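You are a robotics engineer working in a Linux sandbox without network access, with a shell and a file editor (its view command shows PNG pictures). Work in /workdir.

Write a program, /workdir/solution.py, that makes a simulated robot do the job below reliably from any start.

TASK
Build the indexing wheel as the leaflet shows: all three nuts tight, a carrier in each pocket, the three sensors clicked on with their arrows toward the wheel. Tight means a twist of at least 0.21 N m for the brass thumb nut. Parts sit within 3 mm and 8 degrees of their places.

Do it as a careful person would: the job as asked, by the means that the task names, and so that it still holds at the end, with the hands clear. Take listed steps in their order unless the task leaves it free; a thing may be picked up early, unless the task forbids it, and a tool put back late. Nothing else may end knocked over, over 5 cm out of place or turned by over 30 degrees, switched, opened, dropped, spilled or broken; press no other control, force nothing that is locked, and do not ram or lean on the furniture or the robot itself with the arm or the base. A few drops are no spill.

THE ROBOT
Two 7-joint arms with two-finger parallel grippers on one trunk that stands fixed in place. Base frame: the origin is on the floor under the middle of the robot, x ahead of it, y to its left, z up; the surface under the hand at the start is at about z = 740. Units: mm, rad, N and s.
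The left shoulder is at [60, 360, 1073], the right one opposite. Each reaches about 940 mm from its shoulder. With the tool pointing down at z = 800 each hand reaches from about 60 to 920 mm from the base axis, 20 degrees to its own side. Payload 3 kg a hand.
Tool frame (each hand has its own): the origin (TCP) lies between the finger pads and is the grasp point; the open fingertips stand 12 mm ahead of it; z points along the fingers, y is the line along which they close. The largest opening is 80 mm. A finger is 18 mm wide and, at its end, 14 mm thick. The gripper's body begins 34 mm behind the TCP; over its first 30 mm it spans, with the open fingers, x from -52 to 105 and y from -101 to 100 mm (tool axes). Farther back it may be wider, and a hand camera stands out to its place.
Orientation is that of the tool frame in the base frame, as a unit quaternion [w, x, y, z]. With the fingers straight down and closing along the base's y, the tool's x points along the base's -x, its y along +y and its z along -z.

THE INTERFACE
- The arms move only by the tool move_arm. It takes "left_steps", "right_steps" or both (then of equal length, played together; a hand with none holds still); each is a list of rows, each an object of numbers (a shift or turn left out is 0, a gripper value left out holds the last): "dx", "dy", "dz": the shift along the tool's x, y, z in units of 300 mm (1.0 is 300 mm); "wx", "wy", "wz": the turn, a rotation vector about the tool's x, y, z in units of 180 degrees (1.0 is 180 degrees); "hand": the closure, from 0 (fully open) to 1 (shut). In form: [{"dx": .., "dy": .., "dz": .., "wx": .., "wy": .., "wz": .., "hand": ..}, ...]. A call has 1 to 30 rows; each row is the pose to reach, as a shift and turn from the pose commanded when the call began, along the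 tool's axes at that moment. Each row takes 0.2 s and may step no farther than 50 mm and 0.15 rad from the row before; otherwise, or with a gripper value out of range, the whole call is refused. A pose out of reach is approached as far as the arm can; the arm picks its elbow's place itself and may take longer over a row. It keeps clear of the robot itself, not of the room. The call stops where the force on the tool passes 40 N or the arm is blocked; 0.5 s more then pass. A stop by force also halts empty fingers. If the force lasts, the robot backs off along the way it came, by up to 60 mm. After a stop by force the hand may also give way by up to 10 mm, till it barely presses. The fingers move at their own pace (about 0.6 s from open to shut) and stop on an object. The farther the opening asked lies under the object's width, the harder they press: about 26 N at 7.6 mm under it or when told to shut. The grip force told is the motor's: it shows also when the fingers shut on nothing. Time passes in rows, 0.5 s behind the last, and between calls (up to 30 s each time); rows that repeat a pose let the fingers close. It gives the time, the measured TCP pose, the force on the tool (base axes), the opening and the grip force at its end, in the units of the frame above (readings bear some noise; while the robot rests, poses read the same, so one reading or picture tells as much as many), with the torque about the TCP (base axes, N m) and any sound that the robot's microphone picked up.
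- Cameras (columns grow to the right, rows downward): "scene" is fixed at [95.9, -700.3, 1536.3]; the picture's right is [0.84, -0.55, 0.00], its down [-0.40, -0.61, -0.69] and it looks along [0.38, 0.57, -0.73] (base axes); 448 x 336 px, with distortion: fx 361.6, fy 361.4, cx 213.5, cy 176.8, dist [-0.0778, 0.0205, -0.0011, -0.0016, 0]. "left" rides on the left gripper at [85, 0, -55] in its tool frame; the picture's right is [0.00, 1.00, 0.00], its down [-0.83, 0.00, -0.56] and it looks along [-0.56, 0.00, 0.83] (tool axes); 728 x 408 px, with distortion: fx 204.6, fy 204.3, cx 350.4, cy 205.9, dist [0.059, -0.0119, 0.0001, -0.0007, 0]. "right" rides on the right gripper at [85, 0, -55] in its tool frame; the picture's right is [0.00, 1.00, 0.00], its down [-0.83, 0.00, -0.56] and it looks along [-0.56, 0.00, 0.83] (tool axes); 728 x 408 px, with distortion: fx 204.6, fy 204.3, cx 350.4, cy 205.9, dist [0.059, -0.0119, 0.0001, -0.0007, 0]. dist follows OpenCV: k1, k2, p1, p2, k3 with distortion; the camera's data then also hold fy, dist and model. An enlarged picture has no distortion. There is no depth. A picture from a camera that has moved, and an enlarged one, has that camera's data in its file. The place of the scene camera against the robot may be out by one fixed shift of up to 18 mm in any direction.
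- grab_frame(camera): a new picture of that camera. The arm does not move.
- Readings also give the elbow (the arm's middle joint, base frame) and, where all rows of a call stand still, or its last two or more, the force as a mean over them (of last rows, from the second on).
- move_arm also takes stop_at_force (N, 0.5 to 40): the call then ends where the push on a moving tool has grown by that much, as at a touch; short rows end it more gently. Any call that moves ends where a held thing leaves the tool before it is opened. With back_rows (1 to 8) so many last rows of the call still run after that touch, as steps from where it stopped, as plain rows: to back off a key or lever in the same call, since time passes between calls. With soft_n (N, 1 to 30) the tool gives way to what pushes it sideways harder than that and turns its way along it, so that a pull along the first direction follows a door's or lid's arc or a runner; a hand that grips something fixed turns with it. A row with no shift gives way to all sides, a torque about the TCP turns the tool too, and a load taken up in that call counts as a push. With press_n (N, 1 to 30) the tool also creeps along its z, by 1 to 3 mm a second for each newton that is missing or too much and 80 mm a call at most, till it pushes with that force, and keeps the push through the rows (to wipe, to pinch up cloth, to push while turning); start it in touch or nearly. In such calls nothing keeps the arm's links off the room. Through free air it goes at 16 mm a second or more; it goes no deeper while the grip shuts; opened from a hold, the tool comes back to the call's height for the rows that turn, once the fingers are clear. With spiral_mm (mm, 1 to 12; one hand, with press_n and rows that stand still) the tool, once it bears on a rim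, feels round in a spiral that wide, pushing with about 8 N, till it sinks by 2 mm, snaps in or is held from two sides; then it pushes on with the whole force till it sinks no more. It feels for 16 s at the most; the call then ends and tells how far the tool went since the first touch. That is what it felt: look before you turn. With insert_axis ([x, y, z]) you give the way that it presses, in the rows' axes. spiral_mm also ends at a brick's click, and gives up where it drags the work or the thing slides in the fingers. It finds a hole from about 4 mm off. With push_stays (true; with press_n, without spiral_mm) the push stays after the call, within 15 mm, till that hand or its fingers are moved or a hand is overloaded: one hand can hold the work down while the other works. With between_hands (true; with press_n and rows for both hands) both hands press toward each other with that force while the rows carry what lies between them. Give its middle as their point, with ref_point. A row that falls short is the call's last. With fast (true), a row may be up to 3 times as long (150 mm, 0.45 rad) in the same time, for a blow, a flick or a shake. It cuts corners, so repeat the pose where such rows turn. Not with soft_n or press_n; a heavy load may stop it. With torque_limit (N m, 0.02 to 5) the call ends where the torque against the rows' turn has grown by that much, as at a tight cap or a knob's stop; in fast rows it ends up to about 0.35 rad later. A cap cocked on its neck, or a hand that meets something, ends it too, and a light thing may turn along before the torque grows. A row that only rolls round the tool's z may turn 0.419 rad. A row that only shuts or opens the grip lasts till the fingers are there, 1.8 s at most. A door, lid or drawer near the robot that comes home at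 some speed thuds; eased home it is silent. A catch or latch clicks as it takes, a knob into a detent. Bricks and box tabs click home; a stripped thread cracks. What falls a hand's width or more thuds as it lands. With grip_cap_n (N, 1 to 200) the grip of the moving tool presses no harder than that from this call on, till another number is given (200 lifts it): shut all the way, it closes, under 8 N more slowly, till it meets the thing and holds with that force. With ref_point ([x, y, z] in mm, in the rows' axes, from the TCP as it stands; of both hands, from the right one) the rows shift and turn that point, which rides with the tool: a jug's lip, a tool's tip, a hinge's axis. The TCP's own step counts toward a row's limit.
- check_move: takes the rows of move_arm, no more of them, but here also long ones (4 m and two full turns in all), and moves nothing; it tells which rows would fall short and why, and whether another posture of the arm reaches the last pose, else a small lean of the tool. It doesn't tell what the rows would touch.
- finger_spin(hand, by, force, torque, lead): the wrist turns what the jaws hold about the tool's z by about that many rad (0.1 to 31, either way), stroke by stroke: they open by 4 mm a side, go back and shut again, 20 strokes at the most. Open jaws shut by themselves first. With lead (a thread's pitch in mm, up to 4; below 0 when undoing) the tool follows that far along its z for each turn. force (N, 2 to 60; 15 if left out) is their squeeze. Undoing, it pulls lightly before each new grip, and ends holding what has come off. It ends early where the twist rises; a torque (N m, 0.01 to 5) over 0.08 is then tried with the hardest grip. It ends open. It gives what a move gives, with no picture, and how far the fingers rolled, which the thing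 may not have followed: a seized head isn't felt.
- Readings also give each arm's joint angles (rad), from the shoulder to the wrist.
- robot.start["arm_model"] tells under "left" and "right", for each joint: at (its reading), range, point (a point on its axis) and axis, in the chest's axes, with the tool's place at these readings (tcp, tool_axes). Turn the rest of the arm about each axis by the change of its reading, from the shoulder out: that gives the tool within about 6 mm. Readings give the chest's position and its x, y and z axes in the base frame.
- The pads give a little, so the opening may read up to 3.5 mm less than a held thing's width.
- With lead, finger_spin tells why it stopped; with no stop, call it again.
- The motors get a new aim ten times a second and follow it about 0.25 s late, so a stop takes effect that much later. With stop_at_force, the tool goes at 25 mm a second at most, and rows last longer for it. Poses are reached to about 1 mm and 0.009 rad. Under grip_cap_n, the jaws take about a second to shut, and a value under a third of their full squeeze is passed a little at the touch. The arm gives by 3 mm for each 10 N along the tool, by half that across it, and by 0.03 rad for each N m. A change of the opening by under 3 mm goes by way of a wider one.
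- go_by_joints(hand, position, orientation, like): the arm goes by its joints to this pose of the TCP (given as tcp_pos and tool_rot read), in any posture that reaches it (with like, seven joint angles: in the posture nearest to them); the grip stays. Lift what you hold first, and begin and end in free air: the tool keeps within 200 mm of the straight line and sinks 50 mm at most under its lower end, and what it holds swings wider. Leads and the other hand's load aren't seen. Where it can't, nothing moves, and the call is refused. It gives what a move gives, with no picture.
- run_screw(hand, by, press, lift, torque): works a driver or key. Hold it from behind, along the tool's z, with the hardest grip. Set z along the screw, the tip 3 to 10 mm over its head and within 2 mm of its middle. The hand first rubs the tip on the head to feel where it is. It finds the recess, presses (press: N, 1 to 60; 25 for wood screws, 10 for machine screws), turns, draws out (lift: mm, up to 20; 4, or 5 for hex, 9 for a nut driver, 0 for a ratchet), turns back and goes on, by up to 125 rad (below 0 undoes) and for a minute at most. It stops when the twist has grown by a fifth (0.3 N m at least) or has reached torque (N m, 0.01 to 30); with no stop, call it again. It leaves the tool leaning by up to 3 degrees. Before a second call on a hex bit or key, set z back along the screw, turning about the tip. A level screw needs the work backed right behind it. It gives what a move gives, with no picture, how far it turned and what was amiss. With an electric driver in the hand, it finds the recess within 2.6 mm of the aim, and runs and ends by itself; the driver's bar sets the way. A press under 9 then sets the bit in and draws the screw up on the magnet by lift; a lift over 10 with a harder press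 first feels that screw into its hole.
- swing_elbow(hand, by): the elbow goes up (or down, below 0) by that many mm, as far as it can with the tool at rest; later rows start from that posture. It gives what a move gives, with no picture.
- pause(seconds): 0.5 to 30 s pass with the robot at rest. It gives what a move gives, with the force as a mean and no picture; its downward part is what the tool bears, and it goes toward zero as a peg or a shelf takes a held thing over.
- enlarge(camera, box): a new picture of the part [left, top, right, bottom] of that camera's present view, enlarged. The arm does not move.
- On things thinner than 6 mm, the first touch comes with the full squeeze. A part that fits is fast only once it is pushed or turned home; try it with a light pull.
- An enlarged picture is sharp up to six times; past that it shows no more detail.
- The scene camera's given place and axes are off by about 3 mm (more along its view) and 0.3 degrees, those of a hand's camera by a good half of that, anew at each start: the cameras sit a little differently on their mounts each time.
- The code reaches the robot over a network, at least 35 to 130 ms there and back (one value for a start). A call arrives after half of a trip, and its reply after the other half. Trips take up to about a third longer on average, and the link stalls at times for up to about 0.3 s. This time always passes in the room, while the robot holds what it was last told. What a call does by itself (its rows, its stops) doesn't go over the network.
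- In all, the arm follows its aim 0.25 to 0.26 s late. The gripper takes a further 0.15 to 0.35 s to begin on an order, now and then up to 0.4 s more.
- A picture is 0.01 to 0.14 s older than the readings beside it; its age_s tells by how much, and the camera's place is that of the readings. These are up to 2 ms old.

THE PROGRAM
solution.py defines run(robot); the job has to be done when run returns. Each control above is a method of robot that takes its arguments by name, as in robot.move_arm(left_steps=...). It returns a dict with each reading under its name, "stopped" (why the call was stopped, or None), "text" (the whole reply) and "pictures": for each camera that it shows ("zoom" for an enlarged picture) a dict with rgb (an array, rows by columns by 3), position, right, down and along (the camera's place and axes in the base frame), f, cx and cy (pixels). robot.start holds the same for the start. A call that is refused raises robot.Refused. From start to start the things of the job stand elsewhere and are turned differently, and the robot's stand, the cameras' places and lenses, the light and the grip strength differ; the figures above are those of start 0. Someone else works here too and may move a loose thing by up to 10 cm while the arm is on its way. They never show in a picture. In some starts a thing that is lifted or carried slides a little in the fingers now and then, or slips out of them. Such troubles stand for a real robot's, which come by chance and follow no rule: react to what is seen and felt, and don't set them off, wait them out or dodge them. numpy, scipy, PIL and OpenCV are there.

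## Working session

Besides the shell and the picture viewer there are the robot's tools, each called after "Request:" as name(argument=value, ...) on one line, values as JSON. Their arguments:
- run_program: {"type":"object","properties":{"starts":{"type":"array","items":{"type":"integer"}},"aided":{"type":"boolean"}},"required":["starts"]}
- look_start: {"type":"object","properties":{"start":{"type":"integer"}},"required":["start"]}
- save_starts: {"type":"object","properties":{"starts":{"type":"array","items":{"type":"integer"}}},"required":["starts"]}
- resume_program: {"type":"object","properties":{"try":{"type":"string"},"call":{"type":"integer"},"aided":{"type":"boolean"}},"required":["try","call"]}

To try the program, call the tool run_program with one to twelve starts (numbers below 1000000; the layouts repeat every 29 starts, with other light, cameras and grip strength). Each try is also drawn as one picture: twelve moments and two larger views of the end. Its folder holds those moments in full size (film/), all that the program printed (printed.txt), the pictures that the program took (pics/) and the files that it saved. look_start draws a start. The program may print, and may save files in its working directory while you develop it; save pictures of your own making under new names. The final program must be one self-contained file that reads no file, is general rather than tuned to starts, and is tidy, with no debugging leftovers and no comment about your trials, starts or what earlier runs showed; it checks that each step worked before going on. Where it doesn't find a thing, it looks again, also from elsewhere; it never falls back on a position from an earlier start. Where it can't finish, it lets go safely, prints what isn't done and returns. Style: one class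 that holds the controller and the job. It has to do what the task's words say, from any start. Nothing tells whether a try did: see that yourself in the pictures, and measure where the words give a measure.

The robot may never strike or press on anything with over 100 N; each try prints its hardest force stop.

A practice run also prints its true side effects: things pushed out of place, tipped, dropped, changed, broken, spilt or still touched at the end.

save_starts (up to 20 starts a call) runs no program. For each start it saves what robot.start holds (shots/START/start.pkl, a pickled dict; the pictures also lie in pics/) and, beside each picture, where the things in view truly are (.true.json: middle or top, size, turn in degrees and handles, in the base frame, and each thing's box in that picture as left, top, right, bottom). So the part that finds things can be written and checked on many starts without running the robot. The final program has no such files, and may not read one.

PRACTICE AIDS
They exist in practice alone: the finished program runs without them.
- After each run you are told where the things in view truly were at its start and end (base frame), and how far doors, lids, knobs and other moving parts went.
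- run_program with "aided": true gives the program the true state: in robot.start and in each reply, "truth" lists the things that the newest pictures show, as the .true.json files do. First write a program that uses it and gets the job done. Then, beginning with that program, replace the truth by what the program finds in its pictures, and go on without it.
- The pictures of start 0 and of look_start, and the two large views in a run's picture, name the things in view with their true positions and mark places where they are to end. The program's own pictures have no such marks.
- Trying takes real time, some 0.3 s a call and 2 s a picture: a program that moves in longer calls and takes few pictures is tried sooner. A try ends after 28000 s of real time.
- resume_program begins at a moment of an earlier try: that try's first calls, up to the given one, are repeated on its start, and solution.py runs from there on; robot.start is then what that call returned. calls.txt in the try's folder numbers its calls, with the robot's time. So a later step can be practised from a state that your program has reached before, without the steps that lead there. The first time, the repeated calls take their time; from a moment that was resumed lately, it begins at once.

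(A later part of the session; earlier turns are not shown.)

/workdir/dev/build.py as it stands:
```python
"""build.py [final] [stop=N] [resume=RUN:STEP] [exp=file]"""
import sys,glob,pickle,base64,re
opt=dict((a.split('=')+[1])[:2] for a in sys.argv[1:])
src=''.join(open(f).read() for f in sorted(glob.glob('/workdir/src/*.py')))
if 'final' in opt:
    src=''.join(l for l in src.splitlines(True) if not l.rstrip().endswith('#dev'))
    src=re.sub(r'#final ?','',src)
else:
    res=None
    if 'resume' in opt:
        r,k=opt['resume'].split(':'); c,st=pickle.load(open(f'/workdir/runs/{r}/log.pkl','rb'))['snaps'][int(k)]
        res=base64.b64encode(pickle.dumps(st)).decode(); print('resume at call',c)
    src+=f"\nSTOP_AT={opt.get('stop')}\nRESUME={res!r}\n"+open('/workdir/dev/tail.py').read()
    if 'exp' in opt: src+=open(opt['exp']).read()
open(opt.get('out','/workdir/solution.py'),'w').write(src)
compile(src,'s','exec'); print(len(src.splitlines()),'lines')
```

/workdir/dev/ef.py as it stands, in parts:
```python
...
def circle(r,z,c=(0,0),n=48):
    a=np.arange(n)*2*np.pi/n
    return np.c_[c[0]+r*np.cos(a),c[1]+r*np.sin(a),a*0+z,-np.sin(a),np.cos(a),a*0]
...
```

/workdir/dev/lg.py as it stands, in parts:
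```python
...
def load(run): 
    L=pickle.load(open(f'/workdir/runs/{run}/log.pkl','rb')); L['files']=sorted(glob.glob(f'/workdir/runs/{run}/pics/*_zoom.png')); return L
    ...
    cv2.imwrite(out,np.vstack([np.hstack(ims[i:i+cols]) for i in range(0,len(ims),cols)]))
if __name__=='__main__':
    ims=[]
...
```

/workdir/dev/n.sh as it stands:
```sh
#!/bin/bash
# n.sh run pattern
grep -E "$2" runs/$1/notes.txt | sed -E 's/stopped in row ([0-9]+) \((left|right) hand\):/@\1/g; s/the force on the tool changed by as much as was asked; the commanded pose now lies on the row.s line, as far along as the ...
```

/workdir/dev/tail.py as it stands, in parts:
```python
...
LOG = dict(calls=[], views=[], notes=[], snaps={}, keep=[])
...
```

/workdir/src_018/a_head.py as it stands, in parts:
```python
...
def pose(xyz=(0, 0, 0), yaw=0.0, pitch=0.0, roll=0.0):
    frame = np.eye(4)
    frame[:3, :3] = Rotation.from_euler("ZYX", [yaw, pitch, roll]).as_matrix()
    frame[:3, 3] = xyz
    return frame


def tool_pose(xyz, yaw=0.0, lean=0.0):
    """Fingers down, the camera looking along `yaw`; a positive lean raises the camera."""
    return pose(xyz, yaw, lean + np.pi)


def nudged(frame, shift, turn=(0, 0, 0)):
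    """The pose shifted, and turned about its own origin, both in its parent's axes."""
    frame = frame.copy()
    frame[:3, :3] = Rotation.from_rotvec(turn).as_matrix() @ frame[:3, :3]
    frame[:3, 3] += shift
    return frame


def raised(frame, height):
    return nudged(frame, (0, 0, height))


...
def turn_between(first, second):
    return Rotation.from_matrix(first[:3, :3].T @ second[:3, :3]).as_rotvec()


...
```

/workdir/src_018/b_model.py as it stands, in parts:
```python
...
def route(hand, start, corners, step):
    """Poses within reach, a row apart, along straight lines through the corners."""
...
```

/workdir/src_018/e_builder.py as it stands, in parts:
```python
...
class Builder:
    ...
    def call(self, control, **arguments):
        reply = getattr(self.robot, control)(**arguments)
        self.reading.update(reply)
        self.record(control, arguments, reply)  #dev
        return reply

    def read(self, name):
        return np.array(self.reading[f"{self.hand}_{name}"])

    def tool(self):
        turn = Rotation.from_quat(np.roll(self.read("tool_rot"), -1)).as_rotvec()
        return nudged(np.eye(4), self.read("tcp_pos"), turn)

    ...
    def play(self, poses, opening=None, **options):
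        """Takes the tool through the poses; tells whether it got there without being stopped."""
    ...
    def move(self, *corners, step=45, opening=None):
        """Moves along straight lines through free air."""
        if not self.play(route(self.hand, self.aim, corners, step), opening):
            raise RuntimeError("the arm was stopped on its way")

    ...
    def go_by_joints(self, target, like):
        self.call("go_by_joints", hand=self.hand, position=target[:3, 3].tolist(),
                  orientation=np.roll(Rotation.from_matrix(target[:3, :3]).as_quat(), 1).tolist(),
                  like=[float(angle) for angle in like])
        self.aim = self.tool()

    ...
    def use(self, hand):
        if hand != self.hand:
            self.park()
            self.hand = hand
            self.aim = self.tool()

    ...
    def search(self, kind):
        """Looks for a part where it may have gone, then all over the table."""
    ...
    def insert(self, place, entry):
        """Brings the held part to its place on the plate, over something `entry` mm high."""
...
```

```bash
cd /workdir && python3 - <<'E'
import glob,re,numpy as np
np.set_printoptions(precision=2,suppress=True)
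for d in sorted(glob.glob('runs/01[28]*')):
    try: T=open(d+'/notes.txt').read().split('\n')
    except: continue
    out=[]
    for key in (' grip ',' above '):
        v=[[float(x) for x in re.search(r'\[([^\]]*)\]',l).group(1).split()] for l in T if key in l and '[' in l]
        v=np.array([x for x in v if len(x)==3])
        if len(v): out.append(f'{key} n={len(v)} mean {v.mean(0)} sd {v.std(0)}')
    print(d[5:],*out)
E
grep -n "def follow" -A22 src_012/e_builder.py; grep -n "def play" -A26 src_012/e_builder.py; dev/n.sh 018_start11 'pick|grip|TROUB' | head -20
```

```text
012_start0  grip  n=23 mean [0.04 0.06 0.26] sd [0.44 0.56 0.38]  above  n=22 mean [ 0.11 -0.    0.02] sd [0.47 0.35 0.62]
012_start1  grip  n=20 mean [-0.14 -0.01  0.12] sd [0.48 0.39 0.62]  above  n=20 mean [ 0.08 -0.01  0.19] sd [0.45 0.54 0.53]
012_start10  grip  n=5 mean [-0.08  0.24 -0.02] sd [1.45 1.1  1.44]  above  n=5 mean [ 1.04  0.3  -0.9 ] sd [0.95 1.28 1.35]
012_start12  grip  n=15 mean [0.03 0.06 0.21] sd [0.64 0.76 0.52]  above  n=15 mean [-0.19  0.3  -0.19] sd [0.74 0.78 0.57]
012_start2  grip  n=17 mean [0.1  0.07 0.99] sd [0.72 0.72 2.73]  above  n=16 mean [-0.26  0.35 -0.28] sd [0.95 0.62 0.57]
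012_start20  grip  n=5 mean [ 0.21 -0.32 -0.2 ] sd [0.65 0.39 0.37]  above  n=5 mean [0.3  0.06 0.37] sd [0.56 0.62 0.1 ]
012_start21  grip  n=5 mean [-0.07 -0.09 -0.34] sd [0.89 0.21 0.43]  above  n=5 mean [-0.21 -0.1   0.03] sd [0.61 0.76 0.61]
012_start26  grip  n=7 mean [0.43 0.62 0.06] sd [0.39 0.99 0.91]  above  n=7 mean [ 0.45 -0.07 -0.16] sd [0.56 0.85 0.77]
012_start3  grip  n=21 mean [ 1.33 -0.31  0.15] sd [5.27 2.37 0.77]  above  n=20 mean [-0.31 -0.    1.19] sd [0.85 0.91 4.16]
012_start4  grip  n=20 mean [-0.04  0.18  1.47] sd [0.7  0.83 3.49]  above  n=17 mean [-0.16  0.4   0.09] sd [0.75 0.85 0.53]
012_start5  grip  n=23 mean [ 0.01 -0.33  1.17] sd [1.01 1.24 3.27]  above  n=21 mean [0.18 0.11 0.02] sd [0.97 1.11 1.61]
012_start7  grip  n=20 mean [-0.    0.12 -0.18] sd [0.4  0.61 0.52]  above  n=20 mean [-0.    0.01  0.09] sd [0.34 0.63 0.62]
018_start10  grip  n=6 mean [-0.17  1.14  0.65] sd [0.97 0.58 0.77]  above  n=5 mean [ 0.02  0.41 -0.49] sd [0.63 0.82 1.05]
018_start11  grip  n=26 mean [ 0.05 -0.19 -0.02] sd [1.16 0.87 1.01]  above  n=21 mean [-0.06 -0.31 -0.1 ] sd [0.94 0.97 0.84]
018_start12  grip  n=20 mean [-0.04  0.1  -0.27] sd [0.73 0.81 0.89]  above  n=20 mean [ 0.09  0.25 -0.02] sd [0.64 0.66 0.81]
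018_start13  grip  n=21 mean [-0.14  0.36  0.25] sd [0.78 1.11 1.01]  above  n=22 mean [ 0.04  0.04 -0.31] sd [0.91 0.82 0.71]
018_start2  grip  n=21 mean [ 0.15 -0.39  0.19] sd [0.98 0.91 0.95]  above  n=21 mean [0.26 0.   0.04] sd [0.81 1.05 0.75]
018_start20  grip  n=21 mean [ 0.22  0.18 -0.22] sd [0.61 0.54 0.58]  above  n=20 mean [ 0.1   0.12 -0.17] sd [0.6  0.33 0.39]
018_start26  grip  n=22 mean [ 0.13  0.06 -0.07] sd [0.84 0.89 1.1 ]  above  n=21 mean [ 0.12  0.29 -0.2 ] sd [0.88 0.72 0.95]
018_start3  grip  n=20 mean [ 0.03 -0.01  0.29] sd [1.15 0.87 0.63]  above  n=20 mean [-0.08  0.18 -0.14] sd [0.56 0.53 0.85]
018_start6  grip  n=23 mean [ 0.35  0.04 -0.1 ] sd [0.59 0.7  0.75]  above  n=21 mean [-0.01 -0.03 -0.09] sd [0.43 0.37 0.44]
018_start7  grip  n=20 mean [ 0.28 -0.21  0.2 ] sd [0.47 0.84 0.62]  above  n=20 mean [-0.11  0.19 -0.14] sd [0.72 0.48 0.49]
018_start8  grip  n=21 mean [-0.31 -0.32 -0.25] sd [0.75 1.1  0.87]  above  n=21 mean [-0.3   0.03 -0.38] sd [0.76 0.87 0.94]
018_start9  grip  n=22 mean [ 0.15 -0.16 -0.17] sd [0.91 0.93 0.7 ]  above  n=20 mean [ 0.11  0.23 -0.12] sd [0.93 0.6  0.67]
37:    def play(self, hand, poses, opening=None, **options):
38-        """Takes the tool through the poses; tells whether it got there without being stopped."""
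39-        for first in range(0, len(poses), 22):
40-            start, rows = self.tool(hand), []
41-            for target in poses[first:first + 22]:
42-                row = np.r_[apply(np.linalg.inv(start), target[:3, 3]) / 300,
43-                            turn_between(start, target) / np.pi]
44-                rows.append(dict(zip(("dx", "dy", "dz", "wx", "wy", "wz"), row.tolist())))
45-            if opening is not None:
46-                rows[0]["hand"] = float(np.clip(1 - opening / FULL_OPENING, 0, 1))
47-            if self.call("move_arm", **{f"{hand}_steps": rows}, **options)["stopped"]:
48-                return False
49-        return True
50-
51-    def move(self, hand, *corners, step=45, **options):
52-        """Moves along straight lines."""
53-        poses, start = [], self.tool(hand)
54-        for corner in corners:
55-            if corner is corners[-1] or not np.allclose(start, corner, atol=0.01):
56-                poses += [eased(hand, target) for target in between(hand, start, corner, step)]
57-                start = corner
58-        rows = []
59-        for before, target in zip([self.tool(hand)] + poses, poses):
60-            sharp = np.linalg.norm(turn_between(before, target)) > 0.145
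61-            rows += between(hand, before, target, step) if sharp else [target]
62-        return self.play(hand, rows, **options)
63-
c81 v23 #0 pick spacer left [381.53 370.74] [0.21 1.07] 1.00
c82 v23 #0 TROUBLE something keeps the fingers from the spacer [381.7 369.2 752.6]
c94 v25 #0 pick spacer right [ 397.48 -250.47] [0.62 0.14] 0.89
c96 v25 #0 grip 16.70 17.92 [1.2 0.13 0. ]
c121 v31 #1 pick spacer left [381.56 371.04] [0.08 0.46] 0.98
c123 v31 #1 grip 16.40 17.92 [-1.53 -0.8 0.5 ]
c129 v33 #1 TROUBLE the arm fell short of its goal [448.8 -45.5 854.3]
c149 v35 #1 pick spacer left [449.64 277.68] [ 0.97 -0.06] 0.97
c150 v35 #1 TROUBLE something keeps the fingers from the spacer [450.5 277. 752.5]
c162 v37 #1 pick spacer left [344.75 59.65] [0.16 0.4 ] 0.95
c164 v37 #1 grip 16.20 17.92 [ 0.49 1.36 -1.9 ]
c172 v40 #1 TROUBLE the spacer sits askew in the fingers [454.9 -45.8 842.4]
c193 v42 #1 pick spacer left [495.5 236.25] [1.23 0.19] 0.97
c195 v42 #1 grip 17.10 17.92 [-0.12 -1.23 0.1 ]
c218 v48 #2 pick spacer left [449.8 277.67] [0.97 0.02] 0.98
c219 v48 #2 TROUBLE something keeps the fingers from the spacer [451.1 274.6 753.6]
c232 v50 #2 pick spacer right [334.82 357.59] [0.2 0.04] 0.95
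c233 v50 #2 TROUBLE something keeps the fingers from the spacer [333.9 355.8 752.9]
c241 v52 #2 pick spacer right [450.53 277.91] [0.11 0.36] 0.94
c243 v52 #2 grip 17.40 17.92 [ 1.96 0.44 -0.2 ]
```

```bash
cd /workdir && cat > dev/x4.py <<'E'

def EXPERIMENT(b):
    rng=np.random.default_rng(0); rec=[]
    b.follow=lambda target: setattr(b,'aim',target)
    def go(tag,target,step=45,extra=0,**o):
        b.play(route(b.hand,b.aim,[target],step)+[target]*extra,**o)
        t=b.tool(); rec.append((tag,target.copy(),t,b.read('joint angles'),b.reading['t']))
    A=tool_pose((480,200,900),0.3)
    go('first',A)
    for k in range(3): go('still',A)
    for ax in range(3):
        for k in range(4):
            for s in (1,-1):
                go(f'out{ax}{s:+}',nudged(A,np.eye(3)[ax]*s*20)); go(f'back{ax}{s:+}',A)
    for ax in range(3):
        for k in list(range(1,9))+list(range(7,-9,-1))+list(range(-7,1)): go(f'creep{ax}',nudged(A,np.eye(3)[ax]*k*.5))
    for k in range(6):
        go('up',raised(A,30)); go('slow',A,3,stop_at_force=6)
        b.call('pause',seconds=1); rec.append(('pause',A,b.tool(),b.read('joint angles'),b.reading['t']))
    for k in range(4):
        go('up',raised(A,30)); go('extra',A,extra=6)
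    for k in range(4):
        go('up',raised(A,30)); go('soft',A,3,soft_n=10)
    for k in range(8):
        go('yaw',A@pose(yaw=0.02*(k%2)))
    for k in range(4):
        go('hand',A,opening=30+20*(k%2))
    LOG['rec']=rec
E
python3 dev/build.py exp=dev/x4.py
```

```text
1279 lines
```

Request:
run_program(starts=[11,10])

```text
start 11: the program ran to its end; ended at 195 s after 194 calls; force stops 0; side effects: none; picture: runs/019_start11/film.png
truly, at the start (base frame, mm): white spacer middle [398.0, -251.0, 748.0], turned 105.0 degrees; white spacer middle [335.0, 358.0, 748.0], turned -99.0 degrees; white spacer middle [345.0, 60.0, 748.0], turned 110.0 degrees; white spacer middle [382.0, 371.0, 748.0], turned 74.0 degrees; curved guide rail middle [603.0, -188.0, 745.0], turned -9.0 degrees; curved guide rail middle [402.0, 211.0, 745.0], turned 94.0 degrees; green thrust ring middle [386.0, 317.0, 745.0], turned -90.0 degrees; purple star wheel middle [595.0, 210.0, 748.0], turned -70.0 degrees; purple star wheel middle [523.0, 362.0, 748.0], turned 76.0 degrees; steel clamp collar middle [647.0, 350.0, 744.0], turned 138.0 degrees; white test carrier middle [422.0, -178.0, 763.0], turned 11.0 degrees; white test carrier middle [558.0, -295.0, 763.0], turned 27.0 degrees; white test carrier middle [522.0, -443.0, 763.0], turned 121.0 degrees; white test carrier middle [362.0, -421.0, 763.0], turned 43.0 degrees; brass thumb nut middle [306.0, 13.0, 748.0], turned -180.0 degrees; brass thumb nut middle [283.0, 86.0, 748.0], turned -176.0 degrees
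truly, at the end (base frame, mm): white spacer middle [398.0, -251.0, 748.0], turned 105.0 degrees; white spacer middle [335.0, 358.0, 748.0], turned -99.0 degrees; white spacer middle [345.0, 60.0, 748.0], turned 110.0 degrees; white spacer middle [382.0, 371.0, 748.0], turned 74.0 degrees; curved guide rail middle [603.0, -188.0, 745.0], turned -9.0 degrees; curved guide rail middle [402.0, 211.0, 745.0], turned 94.0 degrees; green thrust ring middle [386.0, 317.0, 745.0], turned -90.0 degrees; purple star wheel middle [595.0, 210.0, 748.0], turned -70.0 degrees; purple star wheel middle [523.0, 362.0, 748.0], turned 76.0 degrees; steel clamp collar middle [647.0, 350.0, 744.0], turned 138.0 degrees; white test carrier middle [422.0, -178.0, 763.0], turned 11.0 degrees; white test carrier middle [558.0, -295.0, 763.0], turned 27.0 degrees; white test carrier middle [522.0, -443.0, 763.0], turned 121.0 degrees; white test carrier middle [362.0, -421.0, 763.0], turned 43.0 degrees; brass thumb nut middle [306.0, 13.0, 748.0], turned -180.0 degrees; brass thumb nut middle [283.0, 86.0, 748.0], turned -176.0 degrees
fitted 0 sim 195 real 161 []

start 10: the program ran to its end; ended at 178 s after 194 calls; force stops 0; side effects: none; picture: runs/019_start10/film.png
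truly, at the start (base frame, mm): white spacer middle [433.0, -246.0, 748.0], turned 113.0 degrees; white spacer middle [343.0, 87.0, 748.0], turned -110.0 degrees; white spacer middle [373.0, -284.0, 748.0], turned 12.0 degrees; white spacer middle [287.0, 55.0, 748.0], turned -59.0 degrees; curved guide rail middle [662.0, -103.0, 745.0], turned -172.0 degrees; curved guide rail middle [449.0, 256.0, 745.0], turned 2.0 degrees; green thrust ring middle [364.0, 290.0, 745.0], turned 3.0 degrees; purple star wheel middle [582.0, 242.0, 748.0], turned 22.0 degrees; purple star wheel middle [511.0, 402.0, 748.0], turned 86.0 degrees; steel clamp collar middle [700.0, 310.0, 744.0], turned -63.0 degrees; white test carrier middle [302.0, -144.0, 763.0], turned -71.0 degrees; white test carrier middle [611.0, -291.0, 763.0], turned -34.0 degrees; white test carrier middle [415.0, -165.0, 763.0], turned -161.0 degrees; white test carrier middle [579.0, -197.0, 763.0], turned 66.0 degrees; brass thumb nut middle [378.0, -360.0, 748.0], turned -97.0 degrees; brass thumb nut middle [355.0, 174.0, 748.0], turned 81.0 degrees
truly, at the end (base frame, mm): white spacer middle [433.0, -246.0, 748.0], turned 113.0 degrees; white spacer middle [343.0, 87.0, 748.0], turned -110.0 degrees; white spacer middle [373.0, -284.0, 748.0], turned 12.0 degrees; white spacer middle [287.0, 55.0, 748.0], turned -59.0 degrees; curved guide rail middle [662.0, -103.0, 745.0], turned -172.0 degrees; curved guide rail middle [449.0, 256.0, 745.0], turned 2.0 degrees; green thrust ring middle [364.0, 290.0, 745.0], turned 3.0 degrees; purple star wheel middle [582.0, 242.0, 748.0], turned 22.0 degrees; purple star wheel middle [511.0, 402.0, 748.0], turned 86.0 degrees; steel clamp collar middle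 [700.0, 310.0, 744.0], turned -63.0 degrees; white test carrier middle [302.0, -144.0, 763.0], turned -71.0 degrees; white test carrier middle [611.0, -291.0, 763.0], turned -34.0 degrees; white test carrier middle [415.0, -165.0, 763.0], turned -161.0 degrees; white test carrier middle [579.0, -197.0, 763.0], turned 66.0 degrees; brass thumb nut middle [378.0, -360.0, 748.0], turned -97.0 degrees; brass thumb nut middle [355.0, 174.0, 748.0], turned 81.0 degrees
fitted 0 sim 178 real 148 []
```

```bash
cd /workdir && cat > dev/x4v.py <<'E'
import sys; sys.path.insert(0,'dev')
from lg import *
import matplotlib; matplotlib.use('Agg'); import matplotlib.pyplot as plt
fig,ax=plt.subplots(4,1,figsize=(18,12))
for j,r in enumerate(sys.argv[1:]):
    rec=load(r)['rec']
    e=np.array([t[:3,3]-a[:3,3] for _,a,t,*_ in rec]); w=np.array([a[:3,:3]@turn_between(a,t)*1000 for _,a,t,*_ in rec])
    ax[2*j].plot(e,'.-'); ax[2*j+1].plot(w,'.-'); last=None
    for i,x in enumerate(rec):
        if x[0][:6] not in [y[0][:6] for y in rec[:i]]: ax[2*j].text(i,e.max(),x[0],rotation=90,fontsize=8)
    ax[2*j].grid(); ax[2*j+1].grid()
plt.tight_layout(); plt.savefig('v/a.png',dpi=80)
E
python3 dev/x4v.py 019_start11 019_start10
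```

```text
Traceback (most recent call last):
  File "/workdir/dev/x4v.py", line 3, in <module>
    import matplotlib; matplotlib.use('Agg'); import matplotlib.pyplot as plt
    ^^^^^^^^^^^^^^^^^
ModuleNotFoundError: No module named 'matplotlib'
```

```bash
cd /workdir && cat > dev/x4v.py <<'E'
import sys; sys.path.insert(0,'dev')
from lg import *
def plot(Y,lim,tags=(),W=1500,H=240):
    im=np.full((H,W,3),255,np.uint8); X=(np.arange(len(Y))*(W-20)/len(Y)+10).astype(int)
    for g in np.linspace(-lim,lim,7): 
        y=int(H/2-g/lim*H/2); cv2.line(im,(0,y),(W,y),(200,200,200),1); cv2.putText(im,f'{g:.1f}',(0,y+10),0,.4,(0,0,0))
    for k,c in zip(range(Y.shape[1]),((0,0,255),(0,160,0),(255,0,0))):
        P=np.c_[X,(H/2-Y[:,k]/lim*H/2).astype(int)]; cv2.polylines(im,[P.astype(np.int32)],0,c,1,cv2.LINE_AA)
        for p in P: cv2.circle(im,tuple(p.tolist()),2,c,-1)
    for i,t in tags: cv2.putText(im,t,(X[i],12+12*(i%2)),0,.4,(0,0,0)); cv2.line(im,(X[i],0),(X[i],H),(150,150,150),1)
    return im
if __name__=='__main__':
  ims=[]
  for j,r in enumerate(sys.argv[1:]):
    rec=load(r)['rec']
    e=np.array([t[:3,3]-a[:3,3] for _,a,t,*_ in rec]); w=np.array([a[:3,:3]@turn_between(a,t)*1000 for _,a,t,*_ in rec])
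    tags=[(i,x[0]) for i,x in enumerate(rec) if x[0] not in [y[0] for y in rec[:i]] and 'back' not in x[0] and '-' not in x[0]]
    ims+=[plot(e,3,tags),plot(w,12,tags)]
  cv2.imwrite('v/a.png',np.vstack(ims))
E
python3 dev/x4v.py 019_start11 019_start10
```

```text
(no output)
```

View /workdir/v/a.png

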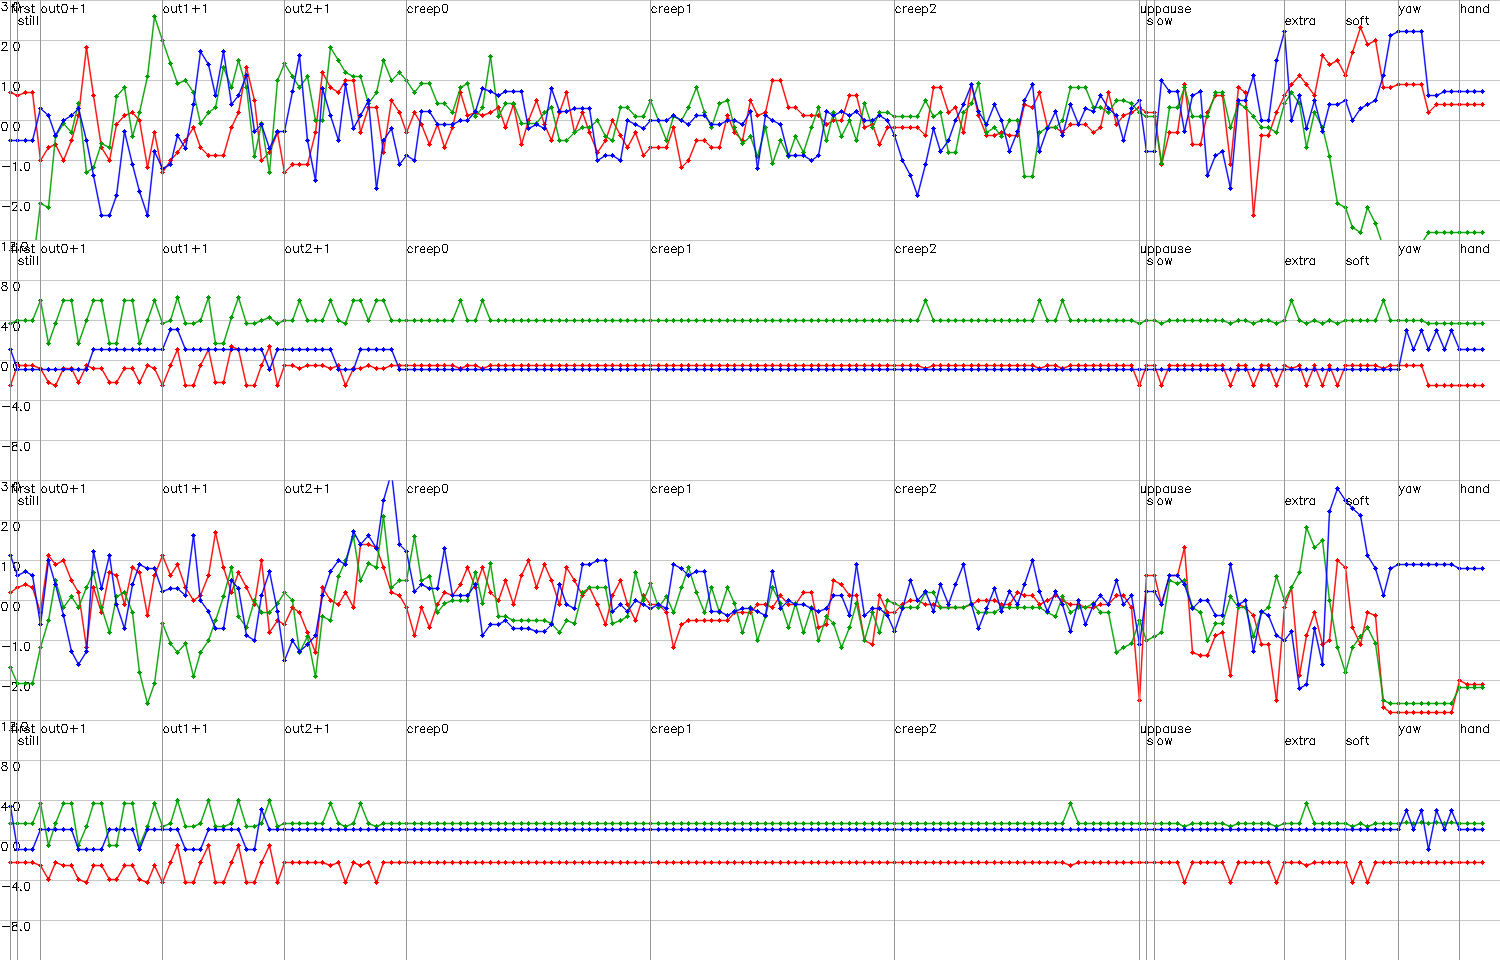

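```bash
cd /workdir && python3 - <<'E'
import sys; sys.path.insert(0,'dev')
from lg import *
rec=load('019_start11')['rec']
A=rec[0][1]
for tag,a,t,j,tt in rec[50:118]: print(tag,a[:3,3]-A[:3,3],t[:3,3]-A[:3,3],round(tt,1))
E
cat > dev/x5.py <<'E'

def EXPERIMENT(b):
    rec=[]
    b.follow=lambda target: setattr(b,'aim',target)
    def go(tag,target,n,**o):
        s=b.aim
        b.play([nudged(s,(target[:3,3]-s[:3,3])*(k+1)/n) for k in range(n)],**o)
        t=b.tool(); rec.append((tag,target.copy(),t,b.read('joint angles'),b.reading['t']))
    A=tool_pose((480,200,900),0.3)
    b.move(A)
    for step,n in ((0.25,8),(0.5,8),(0.8,8),(1.05,8),(1.5,8),(2.2,8),(3.5,8),(8,6)):
        for k in range(12):
            go(f's{step}',raised(A,step*n),n); go(f's{step}',A,n)
    for step,n in ((1.1,1),(2.2,1),(4,1)):
        for k in range(12):
            go(f'one{step}',raised(A,step*n),n); go(f'one{step}',A,n)
    for k in range(12):
        go(f'guard',raised(A,8),8,stop_at_force=6); go(f'guard',A,8,stop_at_force=6)
    LOG['rec']=rec
E
python3 dev/build.py exp=dev/x5.py
```

```text
out2-1 [  0.   0. -20.] [  0.5   1.  -20.2] 43.4
back2-1 [0. 0. 0.] [ 0.2  1.2 -1.1] 44.2
creep0 [0.5 0.  0. ] [ 0.2  1.  -0.9] 45.1
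creep0 [1. 0. 0.] [ 1.2  0.7 -1. ] 45.9
creep0 [1.5 0.  0. ] [1.4 0.9 0.2] 46.8
creep0 [2. 0. 0.] [1.4 0.9 0.2] 47.6
creep0 [2.5 0.  0. ] [ 2.4  0.4 -0.1] 48.4
creep0 [3. 0. 0.] [ 2.3  0.4 -0.1] 49.3
creep0 [3.5 0.  0. ] [ 3.3  0.2 -0.1] 50.1
creep0 [4. 0. 0.] [4.7 0.8 0. ] 50.9
creep0 [3.5 0.  0. ] [3.6 0.9 0. ] 51.8
creep0 [3. 0. 0.] [3.2 0.1 0.2] 52.6
creep0 [2.5 0.  0. ] [2.6 0.3 0.8] 53.5
creep0 [2. 0. 0.] [2.2 1.6 0.7] 54.3
creep0 [1.5 0.  0. ] [1.8 0.1 0.6] 55.1
creep0 [1. 0. 0.] [0.8 0.4 0.7] 56.2
creep0 [0.5 0.  0. ] [0.9 0.4 0.7] 57.0
creep0 [0. 0. 0.] [-0.6 -0.1  0.7] 57.9
creep0 [-0.5  0.   0. ] [-0.5 -0.1 -0.2] 58.7
creep0 [-1.  0.  0.] [-0.5 -0.1 -0.1] 59.5
creep0 [-1.5  0.   0. ] [-1.6  0.2 -0.2] 60.4
creep0 [-2.  0.  0.] [-2.5  0.3  0.8] 61.2
creep0 [-2.5  0.   0. ] [-2.3 -0.5  0.2] 62.1
creep0 [-3.  0.  0.] [-2.3 -0.5  0.2] 62.9
creep0 [-3.5  0.   0. ] [-3.8 -0.3  0.3] 63.8
creep0 [-4.  0.  0.] [-3.8 -0.2  0.3] 64.6
creep0 [-3.5  0.   0. ] [-3.8 -0.2  0.3] 65.4
creep0 [-3.  0.  0.] [-3.8  0.  -1. ] 66.3
creep0 [-2.5  0.   0. ] [-3.  -0.4 -0.9] 67.1
creep0 [-2.  0.  0.] [-2.  -0.5 -0.9] 68.0
creep0 [-1.5  0.   0. ] [-1.9  0.3 -1. ] 68.8
creep0 [-1.  0.  0.] [-1.7  0.3  0. ] 69.6
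creep0 [-0.5  0.   0. ] [-0.8  0.1 -0.1] 70.5
creep0 [0. 0. 0.] [-0.9  0.1 -0.2] 71.3
creep1 [0.  0.5 0. ] [-0.7  1.   0. ] 72.2
creep1 [0. 1. 0.] [-0.7  1.   0. ] 73.0
creep1 [0.  1.5 0. ] [-0.7  1.   0. ] 73.8
creep1 [0. 2. 0.] [-0.2  2.1  0.1] 74.7
creep1 [0.  2.5 0. ] [-1.2  2.5  0. ] 75.5
creep1 [0. 3. 0.] [-1.   3.3 -0.1] 76.3
creep1 [0.  3.5 0. ] [-0.5  4.3  0.1] 77.2
creep1 [0. 4. 0.] [-0.5  4.2  0.1] 78.0
creep1 [0.  3.5 0. ] [-0.7  3.3 -0.1] 78.8
creep1 [0. 3. 0.] [-0.7  3.4 -0.1] 79.7
creep1 [0.  2.5 0. ] [0.1 3.  0. ] 80.5
creep1 [0. 2. 0.] [-0.3  1.8  0. ] 81.4
creep1 [0.  1.5 0. ] [-0.5  0.9 -0.1] 82.2
creep1 [0. 1. 0.] [0.5 0.6 0.2] 83.1
creep1 [0.  0.5 0. ] [ 0.1 -0.4 -1.2] 83.9
creep1 [0. 0. 0.] [ 0.2 -0.2  0.1] 84.7
creep1 [ 0.  -0.5  0. ] [ 1.  -1.6  0. ] 85.6
creep1 [ 0. -1.  0.] [ 1.  -1.5 -0.1] 86.4
creep1 [ 0.  -1.5  0. ] [ 0.3 -2.4 -0.9] 87.2
creep1 [ 0. -2.  0.] [ 0.3 -2.4 -0.9] 88.1
creep1 [ 0.  -2.5  0. ] [ 0.1 -3.3 -0.9] 88.9
creep1 [ 0. -3.  0.] [ 0.1 -3.2 -1. ] 89.8
creep1 [ 0.  -3.5  0. ] [ 0.1 -3.2 -0.9] 90.6
creep1 [ 0. -4.  0.] [-0.1 -4.5  0.2] 91.5
creep1 [ 0.  -3.5  0. ] [ 0.  -3.3  0.1] 92.4
creep1 [ 0. -3.  0.] [ 0.  -3.4  0.2] 93.2
creep1 [ 0.  -2.5  0. ] [ 0.6 -2.5  0.1] 94.0
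creep1 [ 0. -2.  0.] [ 0.6 -2.5  0.2] 94.9
creep1 [ 0.  -1.5  0. ] [-0.2 -1.1  0. ] 95.7
creep1 [ 0. -1.  0.] [-0.1 -1.2  0. ] 96.5
creep1 [ 0.  -0.5  0. ] [-0.6 -0.3  0.1] 97.4
creep1 [0. 0. 0.] [-0.2  0.2  0. ] 98.2
creep2 [0.  0.  0.5] [-0.2  0.1  0.1] 99.0
creep2 [0. 0. 1.] [-0.2  0.1  0. ] 99.9
1270 lines
```

Request:
run_program(starts=[11])

```text
start 11: the program ran to its end; ended at 536 s after 289 calls; force stops 0; side effects: none; picture: runs/020_start11/film.png
truly, at the start (base frame, mm): white spacer middle [398.0, -251.0, 748.0], turned 105.0 degrees; white spacer middle [335.0, 358.0, 748.0], turned -99.0 degrees; white spacer middle [345.0, 60.0, 748.0], turned 110.0 degrees; white spacer middle [382.0, 371.0, 748.0], turned 74.0 degrees; curved guide rail middle [603.0, -188.0, 745.0], turned -9.0 degrees; curved guide rail middle [402.0, 211.0, 745.0], turned 94.0 degrees; green thrust ring middle [386.0, 317.0, 745.0], turned -90.0 degrees; purple star wheel middle [595.0, 210.0, 748.0], turned -70.0 degrees; purple star wheel middle [523.0, 362.0, 748.0], turned 76.0 degrees; steel clamp collar middle [647.0, 350.0, 744.0], turned 138.0 degrees; white test carrier middle [422.0, -178.0, 763.0], turned 11.0 degrees; white test carrier middle [558.0, -295.0, 763.0], turned 27.0 degrees; white test carrier middle [522.0, -443.0, 763.0], turned 121.0 degrees; white test carrier middle [362.0, -421.0, 763.0], turned 43.0 degrees; brass thumb nut middle [306.0, 13.0, 748.0], turned -180.0 degrees; brass thumb nut middle [283.0, 86.0, 748.0], turned -176.0 degrees
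truly, at the end (base frame, mm): white spacer middle [398.0, -251.0, 748.0], turned 105.0 degrees; white spacer middle [335.0, 358.0, 748.0], turned -99.0 degrees; white spacer middle [345.0, 60.0, 748.0], turned 110.0 degrees; white spacer middle [382.0, 371.0, 748.0], turned 74.0 degrees; curved guide rail middle [603.0, -188.0, 745.0], turned -9.0 degrees; curved guide rail middle [402.0, 211.0, 745.0], turned 94.0 degrees; green thrust ring middle [386.0, 317.0, 745.0], turned -90.0 degrees; purple star wheel middle [595.0, 210.0, 748.0], turned -70.0 degrees; purple star wheel middle [523.0, 362.0, 748.0], turned 76.0 degrees; steel clamp collar middle [647.0, 350.0, 744.0], turned 138.0 degrees; white test carrier middle [422.0, -178.0, 763.0], turned 11.0 degrees; white test carrier middle [558.0, -295.0, 763.0], turned 27.0 degrees; white test carrier middle [522.0, -443.0, 763.0], turned 121.0 degrees; white test carrier middle [362.0, -421.0, 763.0], turned 43.0 degrees; brass thumb nut middle [306.0, 13.0, 748.0], turned -180.0 degrees; brass thumb nut middle [283.0, 86.0, 748.0], turned -176.0 degrees
fitted 0 sim 536 real 411 []
```

```bash
cd /workdir && python3 - <<'E'
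import sys; sys.path.insert(0,'dev')
from x4v import *
rec=load('020_start11')['rec']
e=np.array([t[:3,3]-a[:3,3] for _,a,t,*_ in rec]); tags=np.array([r[0] for r in rec]); T=np.array([r[4] for r in rec])
m=e.mean(0); print(m)
for t in dict.fromkeys(tags):
    x=e[tags==t]-m; print(t,'rms',np.sqrt((x**2).mean()).round(2),'corr',((x[1:]*x[:-1]).mean()/(x**2).mean()).round(2),'dz',(x[::2,2].mean()-x[1::2,2].mean()).round(2),'dt',np.diff(T[tags==t]).mean().round(2))
cv2.imwrite('v/a.png',plot(e,3,[(i,x) for i,x in enumerate(tags) if x not in tags[:i]],H=400))
E
```

```text
[-0.02  0.07 -0.22]
s0.25 rms 0.54 corr -0.26 dz -0.29 dt 2.24
s0.5 rms 0.53 corr 0.15 dz -0.03 dt 2.24
s0.8 rms 0.48 corr 0.06 dz -0.06 dt 2.23
s1.05 rms 0.47 corr 0.15 dz -0.04 dt 2.24
s1.5 rms 0.51 corr 0.25 dz 0.17 dt 2.24
s2.2 rms 0.59 corr 0.01 dz -0.43 dt 2.24
s3.5 rms 0.57 corr 0.11 dz -0.08 dt 2.23
s8 rms 0.72 corr 0.33 dz -0.0 dt 1.84
one1.1 rms 0.51 corr 0.24 dz -0.26 dt 0.84
one2.2 rms 0.62 corr 0.45 dz -0.26 dt 0.84
one4 rms 0.64 corr 0.56 dz 0.05 dt 0.85
guard rms 0.6 corr 0.11 dz -0.08 dt 2.24
```

View /workdir/v/a.png

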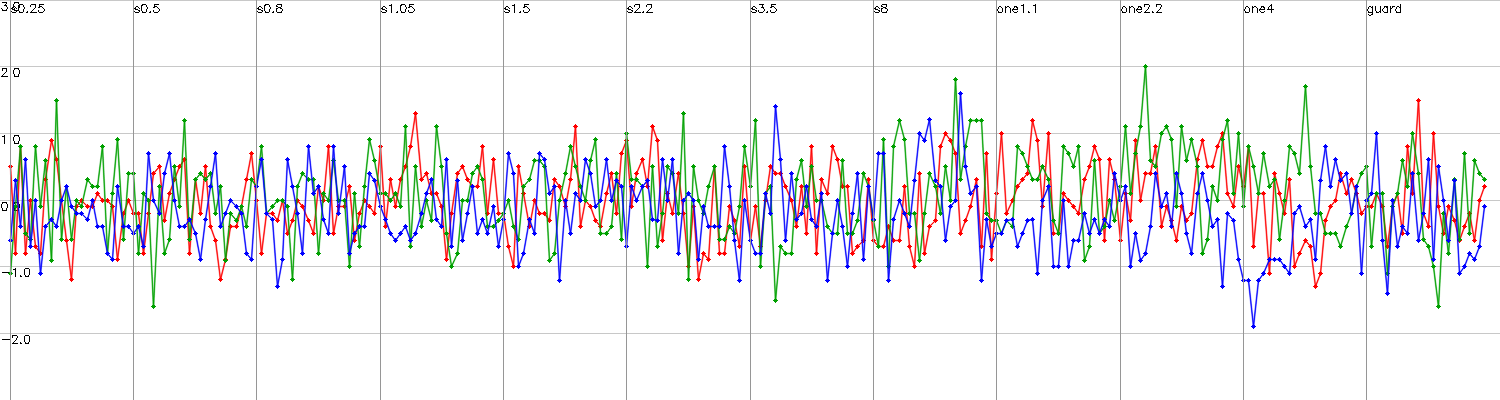

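```bash
cd /workdir && python3 - <<'E'
import pickle,glob,re,collections
C=collections.Counter()
for d in sorted(glob.glob('runs/018*')):
    L=pickle.load(open(d+'/log.pkl','rb'))
    for c,a,r,t in L['calls']:
        for s in t.split(' | '):
            if s and 'stops so far' not in s and c!='enlarge': C[(c,tuple(k for k in a if not k.endswith('steps') and c=='move_arm'),re.sub(r'-?[\d.]+|left|right','#',s)[:330])]+=1
for k,v in C.most_common(): print(v,k)
E
cat > dev/x6.py <<'E'

def EXPERIMENT(b):
    b.follow=lambda target: setattr(b,'aim',target)
    def mean(tag):
        A=b.aim; e=[]
        for k in range(5):
            b.play([raised(A,z) for z in (1.5,3,4.5,3,1.5,0)]); e.append(b.tool()[:3,3]-A[:3,3])
        b.note(tag,np.mean(e[1:],0),A[:3,:3]@turn_between(A,b.tool())*1000)
    for k in range(4):
        A=tool_pose((600,350,1150),0.3*k); b.go_by_joints(A,b.read('joint angles')); t=b.tool(); b.aim=A
        B=tool_pose((400,-50,900),0)
        b.note('gbj',t[:3,3]-A[:3,3],'if measured',(t@np.linalg.inv(A)@B-B)[:3,3])
        mean('atA'); b.move(B); mean('atB')
    for k in range(4):
        S=tool_pose((330,-120,770),0); b.move(S); b.move(S)
        b.play([raised(S,-z) for z in range(2,24,2)],stop_at_force=4); t=b.tool()
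        if k>=2:
            b.aim=raised(S,t[2,3]-S[2,3]); b.play([b.aim]*2,press_n=8,spiral_mm=3); t=b.tool()
        A=b.aim=raised(S,t[2,3]-S[2,3])
        B=tool_pose((600,250,900),0)
        b.note('touch',t[:3,3]-A[:3,3],b.read('contact_force'),'if measured',(t@np.linalg.inv(A)@B-B)[:3,3],b.reading['stopped'])
        b.move(raised(S,130)); mean('atA'); b.move(B); mean('atB'); b.move(raised(S,130)); mean('back')
E
python3 dev/build.py exp=dev/x6.py
```

```text
248 ('move_arm', ('stop_at_force',), "stopped in row # (# hand): the force on the tool changed by as much as was asked; the commanded pose now lies on the row's line, as far along as the tool got")
54 ('move_arm', ('press_n', 'spiral_mm'), 'the # tool went since the first touch: [#, #, #]')
54 ('move_arm', ('press_n', 'spiral_mm'), 'stopped in row # (# hand): it sank and bears again, or is held from two sides; the commanded pose is now the measured one')
38 ('move_arm', ('torque_limit',), 'stopped in row # (# hand): the torque grew by the amount asked; the commanded pose is now the measured one')
27 ('move_arm', ('stop_at_force',), 'heard: snap')
5 ('move_arm', ('press_n', 'spiral_mm'), 'heard: snap')
3 ('move_arm', ('stop_at_force',), 'stopped in row # (# hand): the force on the tool passed its limit at # N (the readings are from after the stop); the commanded pose is now the measured one')
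2 ('move_arm', (), 'heard: thud')
2 ('move_arm', (), 'stopped in row # (# hand): the held thing # the tool; the commanded pose is now the measured one')
1 ('pause', (), 'heard: snap')
1 ('move_arm', ('stop_at_force',), '# hand out of reach, approached as far as the arm can: row # (row #: joint # at its end (# is at the shoulder); short by # mm and # rad)')
1273 lines
```

Request:
run_program(starts=[11])

```text
start 11: the program ran to its end; ended at 101 s after 49 calls; force stops 1, the hardest at 40 N; side effects: none; picture: runs/021_start11/film.png
truly, at the start (base frame, mm): white spacer middle [398.0, -251.0, 748.0], turned 105.0 degrees; white spacer middle [335.0, 358.0, 748.0], turned -99.0 degrees; white spacer middle [345.0, 60.0, 748.0], turned 110.0 degrees; white spacer middle [382.0, 371.0, 748.0], turned 74.0 degrees; curved guide rail middle [603.0, -188.0, 745.0], turned -9.0 degrees; curved guide rail middle [402.0, 211.0, 745.0], turned 94.0 degrees; green thrust ring middle [386.0, 317.0, 745.0], turned -90.0 degrees; purple star wheel middle [595.0, 210.0, 748.0], turned -70.0 degrees; purple star wheel middle [523.0, 362.0, 748.0], turned 76.0 degrees; steel clamp collar middle [647.0, 350.0, 744.0], turned 138.0 degrees; white test carrier middle [422.0, -178.0, 763.0], turned 11.0 degrees; white test carrier middle [558.0, -295.0, 763.0], turned 27.0 degrees; white test carrier middle [522.0, -443.0, 763.0], turned 121.0 degrees; white test carrier middle [362.0, -421.0, 763.0], turned 43.0 degrees; brass thumb nut middle [306.0, 13.0, 748.0], turned -180.0 degrees; brass thumb nut middle [283.0, 86.0, 748.0], turned -176.0 degrees
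truly, at the end (base frame, mm): white spacer middle [398.0, -251.0, 748.0], turned 105.0 degrees; white spacer middle [335.0, 358.0, 748.0], turned -99.0 degrees; white spacer middle [345.0, 60.0, 748.0], turned 110.0 degrees; white spacer middle [382.0, 371.0, 748.0], turned 74.0 degrees; curved guide rail middle [603.0, -188.0, 745.0], turned -9.0 degrees; curved guide rail middle [402.0, 211.0, 745.0], turned 94.0 degrees; green thrust ring middle [386.0, 317.0, 745.0], turned -90.0 degrees; purple star wheel middle [595.0, 210.0, 748.0], turned -70.0 degrees; purple star wheel middle [523.0, 362.0, 748.0], turned 76.0 degrees; steel clamp collar middle [647.0, 350.0, 744.0], turned 138.0 degrees; white test carrier middle [422.0, -178.0, 763.0], turned 11.0 degrees; white test carrier middle [558.0, -295.0, 763.0], turned 27.0 degrees; white test carrier middle [522.0, -443.0, 763.0], turned 121.0 degrees; white test carrier middle [362.0, -421.0, 763.0], turned 43.0 degrees; brass thumb nut middle [306.0, 13.0, 748.0], turned -180.0 degrees; brass thumb nut middle [283.0, 86.0, 748.0], turned -176.0 degrees
~~~~~~^^^
  File "solution.py", line 1266, in EXPERIMENT
    S=tool_pose((330,-120,770),0); b.move(S); b.move(S)
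                                   ~~~~~~^^^
  File "solution.py", line 700, in move
    raise RuntimeError("the arm was stopped on its way")
RuntimeError: the arm was stopped on its way

fitted 0 sim 101 real 77 ['#0REMARK', '#0CRASH']
```

```bash
cd /workdir && dev/n.sh 021_start11 .
```

```text
c1 v-1 #0 gbj [ 0.2 -1.1 -0.1] if measured [ 1. -1.5 -0.1]
c6 v-1 #0 atA [-0.52 -0.07 0.15] [-0. 0. 2.]
c12 v-1 #0 atB [ 0.35 0.48 -0.8 ] [-0. 0. 2.]
c13 v-1 #0 gbj [ 0.1 -0.4 0. ] if measured [-1.63 0.6 -0.21]
c18 v-1 #0 atA [0.05 0.18 0.43] [ 1.38 4.25 -0.93]
c24 v-1 #0 atB [ 0.25 -0.17 -0.02] [-0. -2. 2.]
c25 v-1 #0 gbj [-0.2 1.5 0.4] if measured [ 0.03 -0.97 4.2 ]
c30 v-1 #0 atA [-0.03 0.05 0.45] [-1.91 -0.59 1.12]
c36 v-1 #0 atB [ 0.8 -0.12 0.1 ] [2. 2. 6.]
c37 v-1 #0 gbj [ 0.7 -0.9 -1. ] if measured [ 0.43 -1.21 -0.29]
c42 v-1 #0 atA [0.43 0.28 0.47] [-0.87 1.8 2.25]
c48 v-1 #0 atB [-0.17 0.45 0.42] [-4. -2. 2.]
c49 v-1 #0 REMARK @4 the force on the tool passed its limit at 40 N (the readings are from after the stop) stops so far: 1, the hardest at 40 N | @4 the force on the tool passed its limit at
c49 v-1 #0 CRASH Traceback (most recent call last):
 File "solution.py", line 1243, in run
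 EXPERIMENT(b) if "EXPERIMENT" in globals() else b.build()
 ~~~~~~~~~~^^^
 File "solution.py", line 1266, in EXPERIMENT
 S=tool_pose((330,-120,770),0); b.move(S); b.move(S)
 ~~~~~~^^^
 File "solution.py", line 700, in move
 raise RuntimeError("the arm was stopped on its way")
RuntimeError: the arm was stopped on its way
```

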